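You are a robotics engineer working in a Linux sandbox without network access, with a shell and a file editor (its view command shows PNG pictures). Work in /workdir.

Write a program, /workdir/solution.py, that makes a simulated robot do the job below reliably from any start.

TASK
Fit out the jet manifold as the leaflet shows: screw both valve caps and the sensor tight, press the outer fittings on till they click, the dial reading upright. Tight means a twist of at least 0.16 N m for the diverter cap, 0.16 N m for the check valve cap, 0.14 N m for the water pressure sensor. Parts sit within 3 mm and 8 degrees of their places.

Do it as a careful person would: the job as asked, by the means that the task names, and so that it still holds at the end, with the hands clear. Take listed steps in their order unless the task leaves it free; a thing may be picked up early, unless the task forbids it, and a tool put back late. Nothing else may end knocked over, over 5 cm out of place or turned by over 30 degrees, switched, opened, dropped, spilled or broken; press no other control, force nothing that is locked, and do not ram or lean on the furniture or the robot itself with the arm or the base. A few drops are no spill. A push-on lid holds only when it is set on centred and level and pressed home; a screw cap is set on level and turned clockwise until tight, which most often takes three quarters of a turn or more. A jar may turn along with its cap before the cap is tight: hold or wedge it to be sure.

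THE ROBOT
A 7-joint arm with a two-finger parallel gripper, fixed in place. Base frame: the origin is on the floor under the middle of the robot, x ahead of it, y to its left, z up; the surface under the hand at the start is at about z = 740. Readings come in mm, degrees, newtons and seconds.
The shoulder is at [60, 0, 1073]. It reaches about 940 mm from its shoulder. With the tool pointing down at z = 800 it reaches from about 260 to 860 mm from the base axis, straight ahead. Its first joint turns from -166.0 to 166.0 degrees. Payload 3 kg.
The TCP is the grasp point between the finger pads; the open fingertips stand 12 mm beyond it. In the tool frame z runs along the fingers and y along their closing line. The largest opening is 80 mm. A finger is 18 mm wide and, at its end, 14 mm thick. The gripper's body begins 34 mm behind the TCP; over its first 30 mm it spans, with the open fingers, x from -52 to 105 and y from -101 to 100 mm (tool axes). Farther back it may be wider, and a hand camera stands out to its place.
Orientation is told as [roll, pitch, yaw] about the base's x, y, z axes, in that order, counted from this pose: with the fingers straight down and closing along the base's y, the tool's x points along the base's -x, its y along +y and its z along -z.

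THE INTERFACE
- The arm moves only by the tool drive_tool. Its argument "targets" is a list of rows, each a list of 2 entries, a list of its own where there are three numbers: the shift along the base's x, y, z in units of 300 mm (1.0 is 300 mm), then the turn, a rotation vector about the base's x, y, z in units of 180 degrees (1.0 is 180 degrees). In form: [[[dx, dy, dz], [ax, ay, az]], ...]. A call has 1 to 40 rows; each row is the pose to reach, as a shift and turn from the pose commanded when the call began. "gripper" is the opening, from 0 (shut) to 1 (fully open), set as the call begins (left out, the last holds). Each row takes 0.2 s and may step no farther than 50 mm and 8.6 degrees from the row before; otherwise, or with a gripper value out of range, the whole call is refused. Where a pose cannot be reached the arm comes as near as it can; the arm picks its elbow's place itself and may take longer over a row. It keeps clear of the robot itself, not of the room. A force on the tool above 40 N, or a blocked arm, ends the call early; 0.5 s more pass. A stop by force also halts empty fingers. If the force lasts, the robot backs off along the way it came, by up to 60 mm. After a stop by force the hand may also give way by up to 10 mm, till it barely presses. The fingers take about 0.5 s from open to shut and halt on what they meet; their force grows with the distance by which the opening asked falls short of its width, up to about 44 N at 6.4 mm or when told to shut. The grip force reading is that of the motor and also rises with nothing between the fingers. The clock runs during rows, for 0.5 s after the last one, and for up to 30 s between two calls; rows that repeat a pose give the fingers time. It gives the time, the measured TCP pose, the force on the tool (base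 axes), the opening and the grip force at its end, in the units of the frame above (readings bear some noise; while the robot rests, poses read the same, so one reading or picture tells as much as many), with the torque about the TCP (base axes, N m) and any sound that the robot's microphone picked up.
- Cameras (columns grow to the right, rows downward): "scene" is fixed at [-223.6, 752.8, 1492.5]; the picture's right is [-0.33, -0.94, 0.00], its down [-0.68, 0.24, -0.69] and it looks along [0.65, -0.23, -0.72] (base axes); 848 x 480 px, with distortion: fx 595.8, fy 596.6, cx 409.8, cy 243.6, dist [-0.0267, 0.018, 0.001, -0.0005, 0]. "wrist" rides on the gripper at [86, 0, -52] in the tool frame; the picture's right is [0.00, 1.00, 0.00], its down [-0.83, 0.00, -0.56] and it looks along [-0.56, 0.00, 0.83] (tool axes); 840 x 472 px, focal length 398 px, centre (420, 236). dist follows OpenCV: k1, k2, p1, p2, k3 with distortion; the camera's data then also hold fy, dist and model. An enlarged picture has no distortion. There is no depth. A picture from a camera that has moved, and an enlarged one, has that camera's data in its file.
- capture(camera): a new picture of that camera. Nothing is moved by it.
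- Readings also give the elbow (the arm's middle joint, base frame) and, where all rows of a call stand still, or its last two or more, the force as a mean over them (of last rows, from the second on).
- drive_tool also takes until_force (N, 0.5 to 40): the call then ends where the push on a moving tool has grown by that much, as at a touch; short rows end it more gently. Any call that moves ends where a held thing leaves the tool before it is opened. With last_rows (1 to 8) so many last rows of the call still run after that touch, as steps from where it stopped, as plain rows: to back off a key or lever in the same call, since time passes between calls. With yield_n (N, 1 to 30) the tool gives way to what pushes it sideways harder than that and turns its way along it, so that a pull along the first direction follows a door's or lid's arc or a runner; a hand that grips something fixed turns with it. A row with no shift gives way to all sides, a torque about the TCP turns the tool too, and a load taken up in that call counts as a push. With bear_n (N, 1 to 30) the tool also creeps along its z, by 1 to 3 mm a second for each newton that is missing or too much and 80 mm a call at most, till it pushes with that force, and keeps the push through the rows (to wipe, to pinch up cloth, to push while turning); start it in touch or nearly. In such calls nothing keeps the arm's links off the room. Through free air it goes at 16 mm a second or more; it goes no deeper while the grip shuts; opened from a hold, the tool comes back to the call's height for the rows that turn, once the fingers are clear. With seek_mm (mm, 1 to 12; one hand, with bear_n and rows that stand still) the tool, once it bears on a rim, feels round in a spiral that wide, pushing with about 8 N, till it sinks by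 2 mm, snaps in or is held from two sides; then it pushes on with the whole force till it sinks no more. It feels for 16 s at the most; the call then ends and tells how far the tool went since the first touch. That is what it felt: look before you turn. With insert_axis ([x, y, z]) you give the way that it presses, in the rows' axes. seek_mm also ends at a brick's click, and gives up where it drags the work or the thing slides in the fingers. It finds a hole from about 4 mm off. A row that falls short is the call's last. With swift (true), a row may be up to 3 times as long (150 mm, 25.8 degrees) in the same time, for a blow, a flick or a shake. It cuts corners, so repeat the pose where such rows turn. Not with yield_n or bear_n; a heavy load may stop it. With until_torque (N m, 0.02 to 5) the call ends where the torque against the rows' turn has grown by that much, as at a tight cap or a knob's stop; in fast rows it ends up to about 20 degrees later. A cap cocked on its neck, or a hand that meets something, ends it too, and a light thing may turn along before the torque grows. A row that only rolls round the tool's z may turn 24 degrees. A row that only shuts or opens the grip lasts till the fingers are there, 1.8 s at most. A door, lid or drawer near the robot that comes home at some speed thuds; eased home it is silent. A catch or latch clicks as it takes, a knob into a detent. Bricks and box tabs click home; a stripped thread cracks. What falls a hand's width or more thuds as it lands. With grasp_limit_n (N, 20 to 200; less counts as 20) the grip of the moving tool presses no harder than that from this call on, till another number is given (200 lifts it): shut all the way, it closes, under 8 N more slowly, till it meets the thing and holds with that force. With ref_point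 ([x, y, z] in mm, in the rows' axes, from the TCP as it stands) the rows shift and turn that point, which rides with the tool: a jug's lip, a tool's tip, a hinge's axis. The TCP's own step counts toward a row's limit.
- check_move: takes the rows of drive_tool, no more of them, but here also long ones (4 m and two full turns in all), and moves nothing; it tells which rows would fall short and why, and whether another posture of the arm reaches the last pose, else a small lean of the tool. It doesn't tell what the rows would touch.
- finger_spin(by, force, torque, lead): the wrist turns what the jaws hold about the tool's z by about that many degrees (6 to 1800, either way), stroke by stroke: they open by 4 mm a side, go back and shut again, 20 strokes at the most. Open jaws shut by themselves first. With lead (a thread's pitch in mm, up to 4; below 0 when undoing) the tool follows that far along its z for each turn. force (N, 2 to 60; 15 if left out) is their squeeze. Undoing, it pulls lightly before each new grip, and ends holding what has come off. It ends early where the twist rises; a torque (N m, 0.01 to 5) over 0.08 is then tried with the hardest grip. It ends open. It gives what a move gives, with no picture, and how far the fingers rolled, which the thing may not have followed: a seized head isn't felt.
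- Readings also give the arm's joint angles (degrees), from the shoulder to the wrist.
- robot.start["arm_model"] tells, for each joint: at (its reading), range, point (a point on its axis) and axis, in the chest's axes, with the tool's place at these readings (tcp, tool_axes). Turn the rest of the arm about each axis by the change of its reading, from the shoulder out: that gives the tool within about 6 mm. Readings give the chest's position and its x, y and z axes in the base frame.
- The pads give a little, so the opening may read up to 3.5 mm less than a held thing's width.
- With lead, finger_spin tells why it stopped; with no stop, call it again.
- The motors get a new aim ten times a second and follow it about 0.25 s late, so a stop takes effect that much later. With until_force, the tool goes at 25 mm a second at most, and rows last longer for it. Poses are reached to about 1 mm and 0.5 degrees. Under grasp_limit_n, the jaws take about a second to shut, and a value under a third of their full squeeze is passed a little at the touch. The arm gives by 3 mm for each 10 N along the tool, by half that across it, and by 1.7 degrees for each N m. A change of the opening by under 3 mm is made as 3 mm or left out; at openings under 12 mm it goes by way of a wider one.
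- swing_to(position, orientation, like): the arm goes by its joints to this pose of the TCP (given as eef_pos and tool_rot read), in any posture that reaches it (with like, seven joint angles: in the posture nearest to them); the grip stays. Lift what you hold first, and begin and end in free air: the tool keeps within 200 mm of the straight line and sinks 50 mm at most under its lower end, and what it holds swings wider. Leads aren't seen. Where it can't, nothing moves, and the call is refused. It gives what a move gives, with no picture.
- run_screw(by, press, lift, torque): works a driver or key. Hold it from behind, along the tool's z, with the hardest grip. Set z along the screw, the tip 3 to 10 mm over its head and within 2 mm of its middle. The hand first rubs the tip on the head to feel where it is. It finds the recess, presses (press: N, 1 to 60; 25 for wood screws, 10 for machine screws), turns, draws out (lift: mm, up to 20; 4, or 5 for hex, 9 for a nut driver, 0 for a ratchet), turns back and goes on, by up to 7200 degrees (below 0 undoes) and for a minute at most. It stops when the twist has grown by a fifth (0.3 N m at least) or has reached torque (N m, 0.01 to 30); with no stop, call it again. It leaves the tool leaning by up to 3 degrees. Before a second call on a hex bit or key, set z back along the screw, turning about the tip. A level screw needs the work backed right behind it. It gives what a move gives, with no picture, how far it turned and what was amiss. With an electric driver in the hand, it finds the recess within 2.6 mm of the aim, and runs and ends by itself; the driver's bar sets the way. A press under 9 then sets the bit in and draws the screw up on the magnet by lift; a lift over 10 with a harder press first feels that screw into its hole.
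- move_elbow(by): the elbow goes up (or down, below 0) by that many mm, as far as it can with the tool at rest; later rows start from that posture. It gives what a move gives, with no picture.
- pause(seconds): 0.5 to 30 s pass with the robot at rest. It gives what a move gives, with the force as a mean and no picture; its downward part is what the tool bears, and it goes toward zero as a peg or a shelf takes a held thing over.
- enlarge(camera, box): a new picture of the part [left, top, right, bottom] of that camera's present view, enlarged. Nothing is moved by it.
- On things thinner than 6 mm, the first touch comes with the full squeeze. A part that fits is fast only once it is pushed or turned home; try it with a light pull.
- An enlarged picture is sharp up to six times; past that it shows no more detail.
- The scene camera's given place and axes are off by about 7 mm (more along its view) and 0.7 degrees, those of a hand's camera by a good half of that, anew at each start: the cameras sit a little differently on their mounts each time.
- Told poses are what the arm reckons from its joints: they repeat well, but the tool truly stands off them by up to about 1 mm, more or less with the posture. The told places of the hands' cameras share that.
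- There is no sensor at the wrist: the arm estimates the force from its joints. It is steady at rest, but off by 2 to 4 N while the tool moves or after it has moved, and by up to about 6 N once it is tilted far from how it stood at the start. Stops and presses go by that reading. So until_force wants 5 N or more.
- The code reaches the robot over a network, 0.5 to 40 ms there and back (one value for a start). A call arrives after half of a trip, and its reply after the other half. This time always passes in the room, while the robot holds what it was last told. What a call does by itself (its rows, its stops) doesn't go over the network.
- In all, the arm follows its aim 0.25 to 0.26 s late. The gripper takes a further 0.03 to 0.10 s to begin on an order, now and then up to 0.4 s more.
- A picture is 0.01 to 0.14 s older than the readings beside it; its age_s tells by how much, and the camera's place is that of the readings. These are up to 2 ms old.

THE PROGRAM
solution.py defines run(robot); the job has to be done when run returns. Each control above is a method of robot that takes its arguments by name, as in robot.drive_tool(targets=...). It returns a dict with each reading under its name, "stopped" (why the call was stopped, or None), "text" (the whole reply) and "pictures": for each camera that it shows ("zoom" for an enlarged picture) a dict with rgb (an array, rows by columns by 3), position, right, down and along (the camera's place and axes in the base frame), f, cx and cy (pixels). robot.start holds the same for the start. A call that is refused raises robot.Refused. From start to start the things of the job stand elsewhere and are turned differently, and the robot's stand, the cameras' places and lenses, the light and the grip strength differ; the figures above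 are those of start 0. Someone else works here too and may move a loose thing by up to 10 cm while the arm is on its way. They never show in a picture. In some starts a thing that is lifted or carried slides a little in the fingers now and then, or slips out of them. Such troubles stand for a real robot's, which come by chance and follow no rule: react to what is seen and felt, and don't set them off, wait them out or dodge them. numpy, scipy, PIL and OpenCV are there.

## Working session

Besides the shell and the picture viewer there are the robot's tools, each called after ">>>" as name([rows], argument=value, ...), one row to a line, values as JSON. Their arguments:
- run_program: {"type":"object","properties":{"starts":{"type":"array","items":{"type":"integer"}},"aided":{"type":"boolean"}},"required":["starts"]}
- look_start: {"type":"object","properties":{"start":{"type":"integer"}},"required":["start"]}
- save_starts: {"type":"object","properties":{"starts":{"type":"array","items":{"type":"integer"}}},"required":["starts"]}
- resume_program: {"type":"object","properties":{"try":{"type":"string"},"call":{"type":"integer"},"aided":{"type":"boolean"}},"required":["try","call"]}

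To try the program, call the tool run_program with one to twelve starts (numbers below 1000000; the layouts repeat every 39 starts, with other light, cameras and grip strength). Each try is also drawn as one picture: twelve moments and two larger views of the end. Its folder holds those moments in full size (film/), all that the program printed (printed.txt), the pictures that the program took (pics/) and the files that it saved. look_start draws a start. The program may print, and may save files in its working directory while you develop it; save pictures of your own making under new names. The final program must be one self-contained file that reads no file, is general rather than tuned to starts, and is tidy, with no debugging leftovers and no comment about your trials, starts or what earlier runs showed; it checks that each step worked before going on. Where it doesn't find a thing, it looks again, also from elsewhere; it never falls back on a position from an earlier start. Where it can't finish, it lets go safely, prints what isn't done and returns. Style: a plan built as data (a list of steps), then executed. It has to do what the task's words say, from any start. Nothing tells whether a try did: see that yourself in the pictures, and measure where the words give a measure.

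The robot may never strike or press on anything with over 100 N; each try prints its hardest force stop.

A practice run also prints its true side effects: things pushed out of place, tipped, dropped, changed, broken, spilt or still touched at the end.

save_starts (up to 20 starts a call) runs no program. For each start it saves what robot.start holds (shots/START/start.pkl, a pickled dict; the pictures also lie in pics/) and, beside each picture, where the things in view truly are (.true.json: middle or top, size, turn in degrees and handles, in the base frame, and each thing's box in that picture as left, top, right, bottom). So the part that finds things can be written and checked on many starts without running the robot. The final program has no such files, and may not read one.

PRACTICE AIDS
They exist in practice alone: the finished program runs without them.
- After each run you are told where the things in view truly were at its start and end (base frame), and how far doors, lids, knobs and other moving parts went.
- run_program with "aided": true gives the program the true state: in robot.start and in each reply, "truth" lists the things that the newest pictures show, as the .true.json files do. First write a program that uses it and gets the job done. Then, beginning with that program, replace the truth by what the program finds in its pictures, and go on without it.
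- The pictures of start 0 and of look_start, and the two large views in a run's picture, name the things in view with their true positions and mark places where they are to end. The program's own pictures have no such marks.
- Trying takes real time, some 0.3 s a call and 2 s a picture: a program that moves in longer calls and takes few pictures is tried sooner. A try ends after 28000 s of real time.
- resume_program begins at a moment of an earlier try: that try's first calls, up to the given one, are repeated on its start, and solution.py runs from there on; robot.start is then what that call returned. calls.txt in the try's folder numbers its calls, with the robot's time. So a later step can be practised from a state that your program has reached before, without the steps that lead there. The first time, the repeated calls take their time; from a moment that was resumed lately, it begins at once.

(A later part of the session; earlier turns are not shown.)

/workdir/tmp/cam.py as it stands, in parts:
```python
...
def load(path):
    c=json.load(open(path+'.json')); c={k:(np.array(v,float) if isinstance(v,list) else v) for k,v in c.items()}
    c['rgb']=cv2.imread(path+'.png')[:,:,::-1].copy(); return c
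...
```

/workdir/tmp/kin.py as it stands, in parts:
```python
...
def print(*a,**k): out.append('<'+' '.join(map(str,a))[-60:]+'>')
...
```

>>> run_program(starts=[174,175,177,182,184,185,186,187,188])

```text
start 174: the program ran to its end; ended at 1287 s after 701 calls; force stops 0; side effects: none; picture: runs/029_start174/film.png
truly, at the start (base frame, mm): diverter gate middle [682.0, 228.0, 778.0], turned 47.0 degrees; stem gland middle [408.0, 218.0, 751.0], turned 98.0 degrees; check valve poppet middle [581.0, 271.0, 763.0], turned -2.0 degrees; coil spring middle [429.0, 315.0, 759.0], turned 44.0 degrees; diverter cap middle [748.0, -172.0, 748.0], turned -25.0 degrees; valve handwheel middle [756.0, 272.0, 752.0], turned 9.0 degrees; check valve cap middle [776.0, 106.0, 755.0], turned -27.0 degrees; hose barb middle [565.0, 151.0, 751.0], turned -2.0 degrees; hose barb middle [472.0, 232.0, 751.0], turned -25.0 degrees; hose barb middle [516.0, -203.0, 751.0], turned -2.0 degrees; blanking stopper middle [555.0, -28.0, 752.0], turned 38.0 degrees; pressure gauge middle [565.0, -135.0, 760.0], turned -91.0 degrees; water pressure sensor middle [451.0, -99.0, 755.0], turned 14.0 degrees; drain cap middle [620.0, -139.0, 750.0], turned -53.0 degrees; small capacitor middle [545.0, -297.0, 772.0], turned -90.0 degrees; capacitor boot middle [535.0, -360.0, 751.0], turned -90.0 degrees
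truly, at the end (base frame, mm): stem gland middle [666.0, 136.0, 811.0], turned 83.0 degrees; diverter cap middle [665.0, 136.0, 808.0], turned 7.0 degrees; valve handwheel middle [666.0, 136.0, 836.0], turned -134.0 degrees; check valve cap middle [665.0, 72.0, 815.0], turned 110.0 degrees; hose barb middle [665.0, 28.0, 824.0], turned -151.0 degrees; hose barb middle [665.0, -74.0, 824.0], turned 90.0 degrees; hose barb middle [665.0, -6.0, 824.0], turned -150.0 degrees; blanking stopper middle [665.0, -40.0, 816.0], turned -149.0 degrees; pressure gauge middle [717.0, 11.0, 806.0], turned -92.0 degrees; water pressure sensor middle [615.0, -23.0, 811.0], turned -144.0 degrees; drain cap middle [615.0, -74.0, 796.0], turned -128.0 degrees; gauge stand middle [787.0, -22.0, 748.0], turned -90.0 degrees; small capacitor middle [545.0, -297.0, 772.0], turned -90.0 degrees; manifold leaflet middle [933.0, 61.0, 873.0], turned -93.0 degrees
truly, parts that move: bench grinder switch turns from -7 (shut) to 7 (open) degrees: -7 at the start, -7 to -7 on the way, -7 at the end
hose barb: the held thing left the tool; the commanded pose is now the measured one

start 175: the program ran to its end; ended at 1148 s after 603 calls; force stops 0; side effects: none; picture: runs/029_start175/film.png
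truly, at the start (base frame, mm): diverter gate middle [707.0, 176.0, 778.0], turned 119.0 degrees; stem gland middle [764.0, 67.0, 751.0], turned 144.0 degrees; check valve poppet middle [578.0, -49.0, 763.0], turned -42.0 degrees; coil spring middle [462.0, 208.0, 759.0], turned -159.0 degrees; diverter cap middle [563.0, -240.0, 748.0], turned 22.0 degrees; valve handwheel middle [720.0, 252.0, 752.0], turned 58.0 degrees; check valve cap middle [569.0, 119.0, 755.0], turned 26.0 degrees; hose barb middle [836.0, 224.0, 751.0], turned -26.0 degrees; hose barb middle [564.0, 14.0, 751.0], turned 52.0 degrees; hose barb middle [477.0, -162.0, 751.0], turned -33.0 degrees; blanking stopper middle [590.0, 239.0, 752.0], turned -143.0 degrees; pressure gauge middle [757.0, -1.0, 760.0], turned 172.0 degrees; water pressure sensor middle [789.0, -184.0, 755.0], turned 82.0 degrees; drain cap middle [626.0, -165.0, 750.0], turned 7.0 degrees; bench grinder switch middle [673.0, 580.0, 928.0], turned to -7.0 degrees (shut -7.0, open 7.0); bench grinder wheels middle [748.0, 580.0, 1025.0], turned to 0.0 degrees (shut 0.0, open 180.0)
truly, at the end (base frame, mm): stem gland middle [665.0, 85.0, 811.0], turned 129.0 degrees; diverter cap middle [665.0, 86.0, 808.0], turned 173.0 degrees; valve handwheel middle [665.0, 85.0, 836.0], turned 136.0 degrees; check valve cap middle [665.0, 22.0, 815.0], turned -46.0 degrees; hose barb middle [665.0, -56.0, 824.0], turned 152.0 degrees; hose barb middle [665.0, -124.0, 824.0], turned 120.0 degrees; hose barb middle [665.0, -22.0, 824.0], turned -150.0 degrees; blanking stopper middle [665.0, -90.0, 816.0], turned -149.0 degrees; pressure gauge middle [717.0, -39.0, 806.0], turned -89.0 degrees; water pressure sensor middle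 [615.0, -73.0, 811.0], turned -150.0 degrees; drain cap middle [615.0, -124.0, 796.0], turned -37.0 degrees; gauge stand middle [787.0, -72.0, 748.0], turned -90.0 degrees; small capacitor middle [545.0, -347.0, 772.0], turned -90.0 degrees; manifold leaflet middle [941.0, -72.0, 873.0], turned -91.0 degrees
truly, parts that move: bench grinder switch turns from -7 (shut) to 7 (open) degrees: -7 at the start, -7 to -7 on the way, -7 at the end; bench grinder wheels turns from 0 (shut) to 180 (open) degrees: 0 at the start, 0 to 0 on the way, 0 at the end

start 177: the program ran to its end; ended at 1107 s after 579 calls; force stops 0; side effects: none; picture: runs/029_start177/film.png
truly, at the start (base frame, mm): diverter gate middle [356.0, 158.0, 778.0], turned -115.0 degrees; stem gland middle [788.0, 95.0, 751.0], turned -136.0 degrees; check valve poppet middle [389.0, 48.0, 763.0], turned -22.0 degrees; coil spring middle [788.0, 158.0, 759.0], turned 19.0 degrees; diverter cap middle [658.0, -202.0, 748.0], turned -104.0 degrees; valve handwheel middle [793.0, 220.0, 752.0], turned -19.0 degrees; check valve cap middle [469.0, 69.0, 755.0], turned 75.0 degrees; hose barb middle [532.0, -156.0, 751.0], turned 96.0 degrees; hose barb middle [865.0, -155.0, 751.0], turned 93.0 degrees; hose barb middle [557.0, -15.0, 751.0], turned 158.0 degrees; blanking stopper middle [439.0, -13.0, 752.0], turned 18.0 degrees; pressure gauge middle [786.0, -141.0, 760.0], turned -72.0 degrees; water pressure sensor middle [564.0, -107.0, 755.0], turned -131.0 degrees; drain cap middle [644.0, -271.0, 750.0], turned 40.0 degrees; small capacitor middle [545.0, -297.0, 772.0], turned -90.0 degrees; gauge stand middle [787.0, -22.0, 748.0], turned -90.0 degrees
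truly, at the end (base frame, mm): stem gland middle [665.0, 136.0, 811.0], turned -153.0 degrees; diverter cap middle [665.0, 136.0, 808.0], turned -117.0 degrees; valve handwheel middle [666.0, 136.0, 836.0], turned -46.0 degrees; check valve cap middle [665.0, 72.0, 815.0], turned 18.0 degrees; hose barb middle [665.0, -6.0, 824.0], turned -150.0 degrees; hose barb middle [665.0, -74.0, 824.0], turned 151.0 degrees; hose barb middle [665.0, 28.0, 824.0], turned -150.0 degrees; blanking stopper middle [665.0, -40.0, 816.0], turned -149.0 degrees; pressure gauge middle [717.0, 11.0, 806.0], turned -92.0 degrees; water pressure sensor middle [615.0, -23.0, 811.0], turned 178.0 degrees; drain cap middle [615.0, -74.0, 796.0], turned 101.0 degrees; gauge stand middle [787.0, -22.0, 748.0], turned -90.0 degrees; small capacitor middle [545.0, -297.0, 772.0], turned -90.0 degrees; manifold leaflet middle [948.0, 102.0, 873.0], turned -91.0 degrees

start 182: the program ran to its end; ended at 1255 s after 687 calls; force stops 0; side effects: none; picture: runs/029_start182/film.png
truly, at the start (base frame, mm): diverter gate middle [192.0, 464.0, 778.0], turned -124.0 degrees; stem gland middle [460.0, 708.0, 751.0], turned 13.0 degrees; check valve poppet middle [367.0, 660.0, 763.0], turned 41.0 degrees; coil spring middle [456.0, 356.0, 759.0], turned 145.0 degrees; diverter cap middle [629.0, 396.0, 748.0], turned 115.0 degrees; valve handwheel middle [415.0, 785.0, 752.0], turned -169.0 degrees; check valve cap middle [272.0, 628.0, 755.0], turned -36.0 degrees; hose barb middle [350.0, 301.0, 751.0], turned 172.0 degrees; hose barb middle [422.0, 332.0, 751.0], turned -135.0 degrees; hose barb middle [393.0, 220.0, 751.0], turned -100.0 degrees; blanking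 stopper middle [277.0, 481.0, 752.0], turned 55.0 degrees; pressure gauge middle [544.0, 657.0, 760.0], turned 146.0 degrees; water pressure sensor middle [483.0, 379.0, 755.0], turned -165.0 degrees; drain cap middle [678.0, 459.0, 750.0], turned 64.0 degrees; small capacitor middle [631.0, 211.0, 772.0], turned -45.0 degrees; capacitor boot middle [668.0, 159.0, 751.0], turned -45.0 degrees
truly, at the end (base frame, mm): stem gland middle [409.0, 602.0, 811.0], turned -138.0 degrees; diverter cap middle [409.0, 602.0, 808.0], turned 133.0 degrees; valve handwheel middle [409.0, 602.0, 836.0], turned 90.0 degrees; check valve cap middle [455.0, 557.0, 815.0], turned -4.0 degrees; hose barb middle [510.0, 501.0, 824.0], turned -105.0 degrees; hose barb middle [486.0, 525.0, 824.0], turned -101.0 degrees; hose barb middle [558.0, 453.0, 824.0], turned -106.0 degrees; blanking stopper middle [534.0, 477.0, 816.0], turned -105.0 degrees; pressure gauge middle [534.0, 550.0, 806.0], turned -48.0 degrees; water pressure sensor middle [486.0, 454.0, 811.0], turned -158.0 degrees; drain cap middle [522.0, 418.0, 796.0], turned 94.0 degrees; gauge stand middle [607.0, 576.0, 748.0], turned -45.0 degrees; small capacitor middle [631.0, 211.0, 772.0], turned -45.0 degrees; manifold leaflet middle [716.0, 693.0, 873.0], turned -45.0 degrees
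truly, parts that move: bench grinder wheels turns from 0 (shut) to 180 (open) degrees: 0 at the start, 0 to 0 on the way, 0 at the end
diverter gate: the valve handwheel is not where it was
hose barb: the held thing left the tool; the commanded pose is now the measured one

start 184: the program ran to its end; ended at 1300 s after 659 calls; force stops 0; side effects: none; picture: runs/029_start184/film.png
truly, at the start (base frame, mm): diverter gate middle [302.0, 328.0, 778.0], turned 67.0 degrees; stem gland middle [523.0, 666.0, 751.0], turned 123.0 degrees; check valve poppet middle [441.0, 349.0, 763.0], turned -69.0 degrees; coil spring middle [446.0, 634.0, 759.0], turned 14.0 degrees; diverter cap middle [732.0, 271.0, 748.0], turned 142.0 degrees; valve handwheel middle [406.0, 455.0, 752.0], turned 61.0 degrees; check valve cap middle [499.0, 313.0, 755.0], turned 25.0 degrees; hose barb middle [629.0, 317.0, 751.0], turned 174.0 degrees; hose barb middle [304.0, 530.0, 751.0], turned 107.0 degrees; hose barb middle [375.0, 602.0, 751.0], turned -128.0 degrees; blanking stopper middle [233.0, 399.0, 752.0], turned -42.0 degrees; pressure gauge middle [599.0, 563.0, 761.0], turned 40.0 degrees; water pressure sensor middle [565.0, 603.0, 755.0], turned 69.0 degrees; drain cap middle [474.0, 157.0, 750.0], turned -131.0 degrees; small capacitor middle [701.0, 140.0, 772.0], turned -45.0 degrees
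truly, at the end (base frame, mm): stem gland middle [479.0, 531.0, 811.0], turned -41.0 degrees; diverter cap middle [480.0, 531.0, 808.0], turned 41.0 degrees; valve handwheel middle [479.0, 531.0, 836.0], turned -134.0 degrees; check valve cap middle [525.0, 486.0, 815.0], turned 28.0 degrees; hose barb middle [581.0, 431.0, 824.0], turned -106.0 degrees; hose barb middle [629.0, 383.0, 824.0], turned -165.0 degrees; hose barb middle [556.0, 455.0, 824.0], turned -104.0 degrees; blanking stopper middle [605.0, 407.0, 816.0], turned -102.0 degrees; pressure gauge middle [605.0, 479.0, 806.0], turned -43.0 degrees; water pressure sensor middle [557.0, 383.0, 811.0], turned -77.0 degrees; drain cap middle [593.0, 347.0, 796.0], turned 94.0 degrees; gauge stand middle [678.0, 506.0, 748.0], turned -45.0 degrees; small capacitor middle [701.0, 140.0, 772.0], turned -45.0 degrees; manifold leaflet middle [730.0, 675.0, 873.0], turned -45.0 degrees
truly, parts that move: bench grinder switch turns from -7 (shut) to 7 (open) degrees: -7 at the start, -7 to -7 on the way, -7 at the end

start 185: the program ran to its end; ended at 1310 s after 730 calls; force stops 0; side effects: none; picture: runs/029_start185/film.png
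truly, at the start (base frame, mm): diverter gate middle [650.0, 135.0, 778.0], turned 25.0 degrees; stem gland middle [580.0, 182.0, 751.0], turned 162.0 degrees; check valve poppet middle [807.0, 15.0, 763.0], turned 130.0 degrees; coil spring middle [375.0, -8.0, 759.0], turned 23.0 degrees; diverter cap middle [722.0, -337.0, 748.0], turned 100.0 degrees; valve handwheel middle [762.0, 105.0, 752.0], turned -55.0 degrees; check valve cap middle [441.0, -93.0, 755.0], turned 130.0 degrees; hose barb middle [653.0, -222.0, 751.0], turned 10.0 degrees; hose barb middle [470.0, -263.0, 751.0], turned 87.0 degrees; hose barb middle [557.0, 88.0, 751.0], turned -179.0 degrees; blanking stopper middle [540.0, -104.0, 752.0], turned -126.0 degrees; pressure gauge middle [803.0, -215.0, 760.0], turned 85.0 degrees; water pressure sensor middle [591.0, -251.0, 755.0], turned 107.0 degrees; drain cap middle [544.0, 4.0, 750.0], turned -146.0 degrees; gauge stand middle [787.0, -122.0, 748.0], turned -90.0 degrees; small capacitor middle [545.0, -397.0, 772.0], turned -90.0 degrees
truly, at the end (base frame, mm): stem gland middle [665.0, 36.0, 811.0], turned 173.0 degrees; diverter cap middle [665.0, 36.0, 808.0], turned 69.0 degrees; valve handwheel middle [666.0, 36.0, 836.0], turned -135.0 degrees; check valve cap middle [665.0, -28.0, 815.0], turned 88.0 degrees; hose barb middle [665.0, -72.0, 824.0], turned -148.0 degrees; hose barb middle [665.0, -106.0, 824.0], turned -93.0 degrees; hose barb middle [665.0, -174.0, 824.0], turned -150.0 degrees; blanking stopper middle [665.0, -140.0, 816.0], turned -149.0 degrees; pressure gauge middle [717.0, -89.0, 806.0], turned -90.0 degrees; water pressure sensor middle [615.0, -123.0, 811.0], turned -133.0 degrees; drain cap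 middle [615.0, -174.0, 796.0], turned -116.0 degrees; gauge stand middle [787.0, -122.0, 748.0], turned -90.0 degrees; small capacitor middle [545.0, -397.0, 772.0], turned -90.0 degrees; manifold leaflet middle [950.0, -38.0, 873.0], turned -90.0 degrees
diverter cap: stopped in row 7: the force on the tool changed by as much as was asked; the commanded pose now lies on the row's line, as far along as the tool got
hose barb: the held thing left the tool; the commanded pose is now the measured one
pressure gauge: the pressure gauge is not seen to be home

start 186: the program ran to its end; ended at 1164 s after 628 calls; force stops 0; side effects: none; picture: runs/029_start186/film.png
truly, at the start (base frame, mm): diverter gate middle [133.0, 512.0, 778.0], turned 174.0 degrees; stem gland middle [355.0, 762.0, 751.0], turned -58.0 degrees; check valve poppet middle [320.0, 521.0, 763.0], turned -44.0 degrees; coil spring middle [335.0, 385.0, 759.0], turned -38.0 degrees; diverter cap middle [659.0, 529.0, 748.0], turned -134.0 degrees; valve handwheel middle [423.0, 726.0, 752.0], turned 94.0 degrees; check valve cap middle [242.0, 464.0, 755.0], turned -57.0 degrees; hose barb middle [407.0, 376.0, 751.0], turned -40.0 degrees; hose barb middle [250.0, 700.0, 751.0], turned -12.0 degrees; hose barb middle [572.0, 373.0, 751.0], turned -33.0 degrees; blanking stopper middle [174.0, 586.0, 752.0], turned -174.0 degrees; pressure gauge middle [613.0, 452.0, 760.0], turned -170.0 degrees; water pressure sensor middle [431.0, 419.0, 755.0], turned -166.0 degrees; drain cap middle [412.0, 318.0, 750.0], turned 16.0 degrees
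truly, at the end (base frame, mm): stem gland middle [373.0, 637.0, 811.0], turned 107.0 degrees; diverter cap middle [374.0, 637.0, 808.0], turned -147.0 degrees; valve handwheel middle [374.0, 637.0, 836.0], turned -90.0 degrees; check valve cap middle [419.0, 592.0, 815.0], turned -55.0 degrees; hose barb middle [474.0, 537.0, 824.0], turned -105.0 degrees; hose barb middle [450.0, 561.0, 824.0], turned -104.0 degrees; hose barb middle [523.0, 489.0, 824.0], turned -166.0 degrees; blanking stopper middle [499.0, 513.0, 816.0], turned -105.0 degrees; pressure gauge middle [499.0, 585.0, 806.0], turned -43.0 degrees; water pressure sensor middle [451.0, 489.0, 811.0], turned 128.0 degrees; drain cap middle [487.0, 453.0, 796.0], turned -120.0 degrees; gauge stand middle [572.0, 612.0, 748.0], turned -45.0 degrees; small capacitor middle [595.0, 246.0, 772.0], turned -45.0 degrees; manifold leaflet middle [613.0, 784.0, 873.0], turned -46.0 degrees

start 187: the program ran to its end; ended at 1312 s after 706 calls; force stops 0; side effects: none; picture: runs/029_start187/film.png
truly, at the start (base frame, mm): diverter gate middle [434.0, 416.0, 778.0], turned 109.0 degrees; stem gland middle [217.0, 741.0, 751.0], turned -117.0 degrees; check valve poppet middle [441.0, 750.0, 763.0], turned -141.0 degrees; coil spring middle [177.0, 545.0, 759.0], turned -48.0 degrees; diverter cap middle [333.0, 515.0, 748.0], turned 151.0 degrees; valve handwheel middle [117.0, 644.0, 752.0], turned -24.0 degrees; check valve cap middle [257.0, 603.0, 755.0], turned -126.0 degrees; hose barb middle [139.0, 507.0, 751.0], turned 54.0 degrees; hose barb middle [334.0, 360.0, 751.0], turned -21.0 degrees; hose barb middle [622.0, 433.0, 751.0], turned -75.0 degrees; blanking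 stopper middle [564.0, 530.0, 752.0], turned 8.0 degrees; pressure gauge middle [462.0, 682.0, 760.0], turned -69.0 degrees; water pressure sensor middle [574.0, 353.0, 755.0], turned 82.0 degrees; drain cap middle [222.0, 495.0, 750.0], turned 179.0 degrees
truly, at the end (base frame, mm): stem gland middle [339.0, 673.0, 811.0], turned 18.0 degrees; diverter cap middle [339.0, 673.0, 808.0], turned -73.0 degrees; valve handwheel middle [339.0, 673.0, 836.0], turned 47.0 degrees; check valve cap middle [384.0, 627.0, 815.0], turned -121.0 degrees; hose barb middle [439.0, 572.0, 824.0], turned -106.0 degrees; hose barb middle [415.0, 596.0, 824.0], turned -103.0 degrees; hose barb middle [487.0, 524.0, 824.0], turned -169.0 degrees; blanking stopper middle [463.0, 548.0, 816.0], turned -104.0 degrees; pressure gauge middle [464.0, 621.0, 806.0], turned -42.0 degrees; water pressure sensor middle [416.0, 525.0, 811.0], turned -130.0 degrees; drain cap middle [452.0, 489.0, 796.0], turned 14.0 degrees; gauge stand middle [537.0, 647.0, 748.0], turned -45.0 degrees; small capacitor middle [560.0, 282.0, 772.0], turned -45.0 degrees; manifold leaflet middle [586.0, 819.0, 873.0], turned -45.0 degrees
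truly, parts that move: bench grinder switch turns from -7 (shut) to 7 (open) degrees: -7 at the start, -7 to -7 on the way, -7 at the end
check valve poppet: the check valve poppet is not where it was
hose barb: it found no way there; nothing moved

start 188: the program ran to its end; ended at 1167 s after 609 calls; force stops 0; side effects: none; picture: runs/029_start188/film.png
truly, at the start (base frame, mm): diverter gate middle [173.0, 696.0, 778.0], turned -111.0 degrees; stem gland middle [125.0, 630.0, 751.0], turned -166.0 degrees; check valve poppet middle [360.0, 808.0, 763.0], turned 33.0 degrees; coil spring middle [183.0, 443.0, 759.0], turned -132.0 degrees; diverter cap middle [420.0, 447.0, 748.0], turned 110.0 degrees; valve handwheel middle [265.0, 741.0, 752.0], turned -97.0 degrees; check valve cap middle [289.0, 414.0, 755.0], turned 163.0 degrees; hose barb middle [635.0, 537.0, 751.0], turned -64.0 degrees; hose barb middle [285.0, 598.0, 751.0], turned -146.0 degrees; hose barb middle [482.0, 317.0, 751.0], turned -145.0 degrees; blanking stopper middle [513.0, 464.0, 752.0], turned -4.0 degrees; pressure gauge middle [332.0, 506.0, 760.0], turned -63.0 degrees; water pressure sensor middle [399.0, 765.0, 755.0], turned -100.0 degrees; drain cap middle [500.0, 381.0, 750.0], turned -6.0 degrees
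truly, at the end (base frame, mm): stem gland middle [339.0, 673.0, 811.0], turned 152.0 degrees; diverter cap middle [339.0, 673.0, 808.0], turned 112.0 degrees; valve handwheel middle [339.0, 673.0, 836.0], turned 136.0 degrees; check valve cap middle [384.0, 627.0, 815.0], turned 17.0 degrees; hose barb middle [487.0, 524.0, 824.0], turned -93.0 degrees; hose barb middle [415.0, 596.0, 824.0], turned -106.0 degrees; hose barb middle [439.0, 572.0, 824.0], turned -106.0 degrees; blanking stopper middle [463.0, 548.0, 816.0], turned 7.0 degrees; pressure gauge middle [464.0, 621.0, 806.0], turned -47.0 degrees; water pressure sensor middle [416.0, 525.0, 811.0], turned -109.0 degrees; drain cap middle [452.0, 489.0, 796.0], turned -96.0 degrees; gauge stand middle [537.0, 647.0, 748.0], turned -45.0 degrees; small capacitor middle [560.0, 282.0, 772.0], turned -45.0 degrees; manifold leaflet middle [578.0, 812.0, 873.0], turned -47.0 degrees
truly, parts that move: bench grinder switch turns from -7 (shut) to 7 (open) degrees: -7 at the start, -7 to -7 on the way, -7 at the end
```

View /workdir/runs/029_start185/film.png

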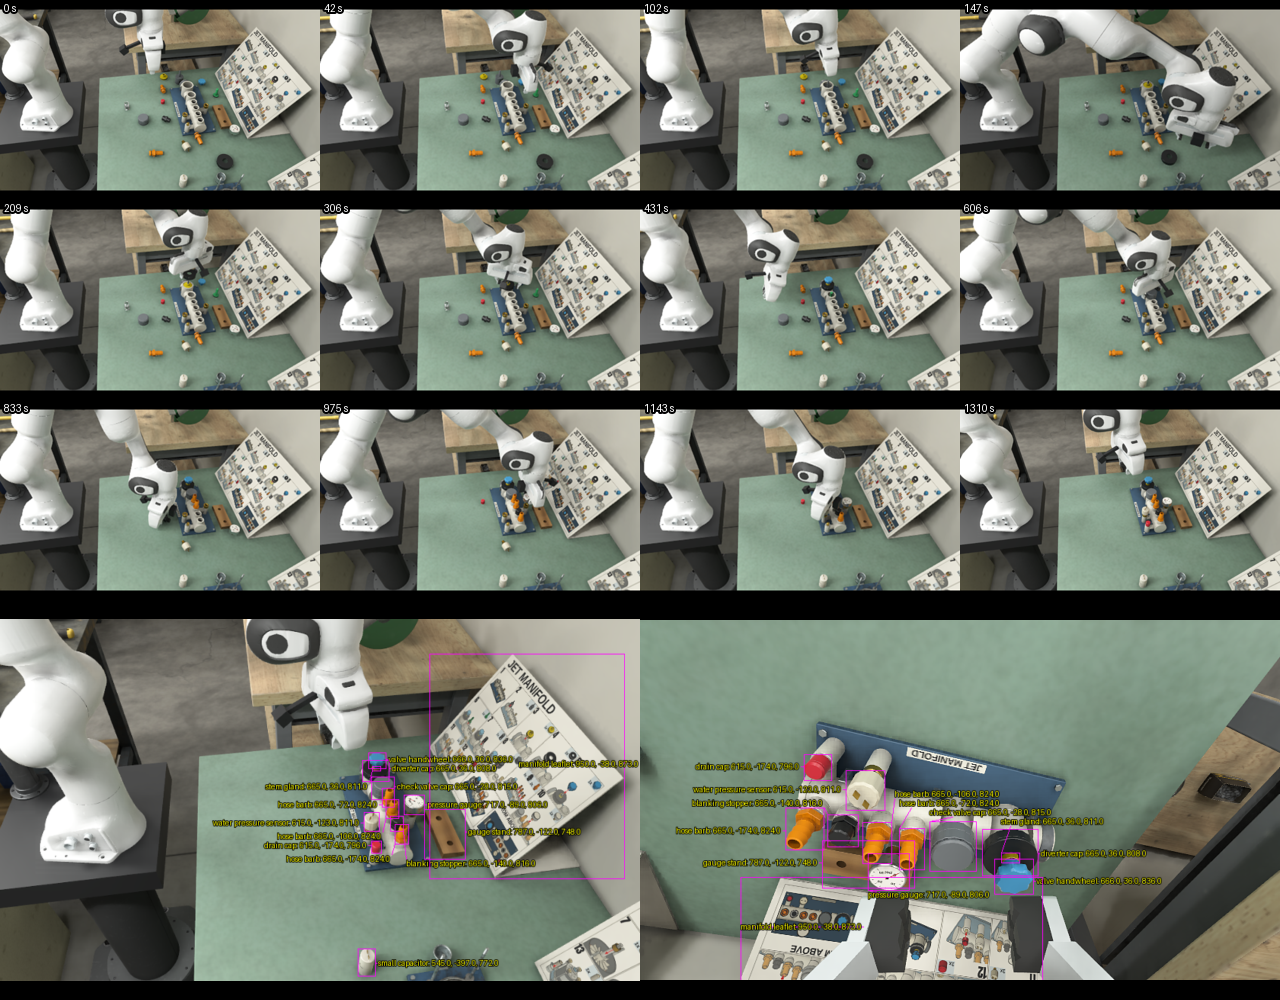

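```bash
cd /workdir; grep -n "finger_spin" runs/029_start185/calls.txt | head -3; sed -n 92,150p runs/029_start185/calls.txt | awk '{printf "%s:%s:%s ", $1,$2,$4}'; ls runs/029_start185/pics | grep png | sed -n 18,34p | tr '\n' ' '
```

```text
143:143 229.3 s finger_spin
145:145 237.6 s finger_spin
147:147 246.1 s finger_spin
92:151.5:capture 93:154.8:swing_to 94:155.8:pause 95:155.8:capture 96:158.5:swing_to 97:159.5:pause 98:159.6:capture 99:162.0:swing_to 100:163.0:pause 101:163.0:capture 102:164.9:swing_to 103:166.0:pause 104:166.0:capture 105:168.3:swing_to 106:169.3:pause 107:169.4:capture 108:171.8:swing_to 109:172.8:pause 110:172.9:capture 111:174.5:swing_to 112:175.6:pause 113:175.6:capture 114:187.4:swing_to 115:188.5:pause 116:188.5:capture 117:191.8:swing_to 118:192.8:pause 119:192.8:capture 120:195.1:drive_tool 121:198.0:swing_to 122:199.1:pause 123:199.1:capture 124:200.2:drive_tool 125:202.2:drive_tool 126:203.2:pause 127:203.2:capture 128:204.6:drive_tool 129:205.7:drive_tool 130:206.8:drive_tool 131:208.9:swing_to 132:209.7:drive_tool 133:210.7:pause 134:210.8:capture 135:211.9:drive_tool 136:215.7:drive_tool 137:216.4:drive_tool 138:217.6:drive_tool 139:218.9:drive_tool 140:220.0:drive_tool 141:221.1:swing_to 142:223.2:drive_tool 143:229.3:finger_spin 144:231.5:drive_tool 145:237.6:finger_spin 146:239.8:drive_tool 147:246.1:finger_spin 148:248.3:drive_tool 149:254.6:finger_spin 150:256.8:drive_tool 073_wrist.png 077_wrist.png 084_wrist.png 094_wrist.png 099_wrist.png 110_wrist.png 114_wrist.png 117_wrist.png 121_wrist.png 124_wrist.png 127_wrist.png 131_wrist.png 134_wrist.png 138_wrist.png 141_wrist.png 146_wrist.png 150_wrist.png 
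```

```bash
cd /workdir && sed -n 72,92p runs/029_start185/calls.txt | awk '{printf "%s:%s:%s ", $1,$2,$4}'; python3 - <<'EOF'
import glob,json,cv2,numpy as np
fs=sorted(glob.glob('/workdir/runs/029_start185/pics/*_wrist.json'),key=lambda f:int(f.split('/')[-1].split('_')[0]))
sel=[f for f in fs if math_ok(f)] if 0 else [f for f in fs if np.hypot(*(np.array(json.load(open(f))['position'][:2])-(722,-337)))<170 and json.load(open(f))['position'][2]<930 and int(f.split('/')[-1].split('_')[0])<200]
for f in sel: print(f.split('/')[-1],json.load(open(f))['position'],json.load(open(f))['along'])
ims=[cv2.resize(cv2.imread(f[:-4]+'png'),None,fx=.6,fy=.6,interpolation=cv2.INTER_AREA) for f in sel[:6]]
while len(ims)%2: ims.append(ims[0]*0)
cv2.imwrite('/workdir/tmp/v.png',np.vstack([np.hstack(ims[k:k+2]) for k in range(0,len(ims),2)]))
EOF
```

```text
72:124.2:drive_tool 73:124.9:drive_tool 74:126.1:drive_tool 75:127.4:drive_tool 76:130.8:swing_to 77:131.8:pause 78:131.9:capture 79:134.2:drive_tool 80:137.1:swing_to 81:138.1:pause 82:138.1:capture 83:139.2:drive_tool 84:141.2:drive_tool 85:142.3:pause 86:143.0:drive_tool 87:144.2:drive_tool 88:146.5:drive_tool 89:147.5:drive_tool 90:150.4:swing_to 91:151.4:pause 92:151.5:capture 099_wrist.json [765.1, -261.1, 877.5] [-0.2795, -0.4874, -0.8272]
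138_wrist.json [600.9, -226.9, 917.7] [0.3419, -0.4093, -0.846]
141_wrist.json [600.7, -390.7, 917.4] [0.3438, 0.4105, -0.8445]
146_wrist.json [736.5, -363.6, 878.2] [-0.4313, 0.3583, -0.828]
150_wrist.json [735.6, -363.6, 808.5] [-0.4315, 0.3582, -0.828]
```

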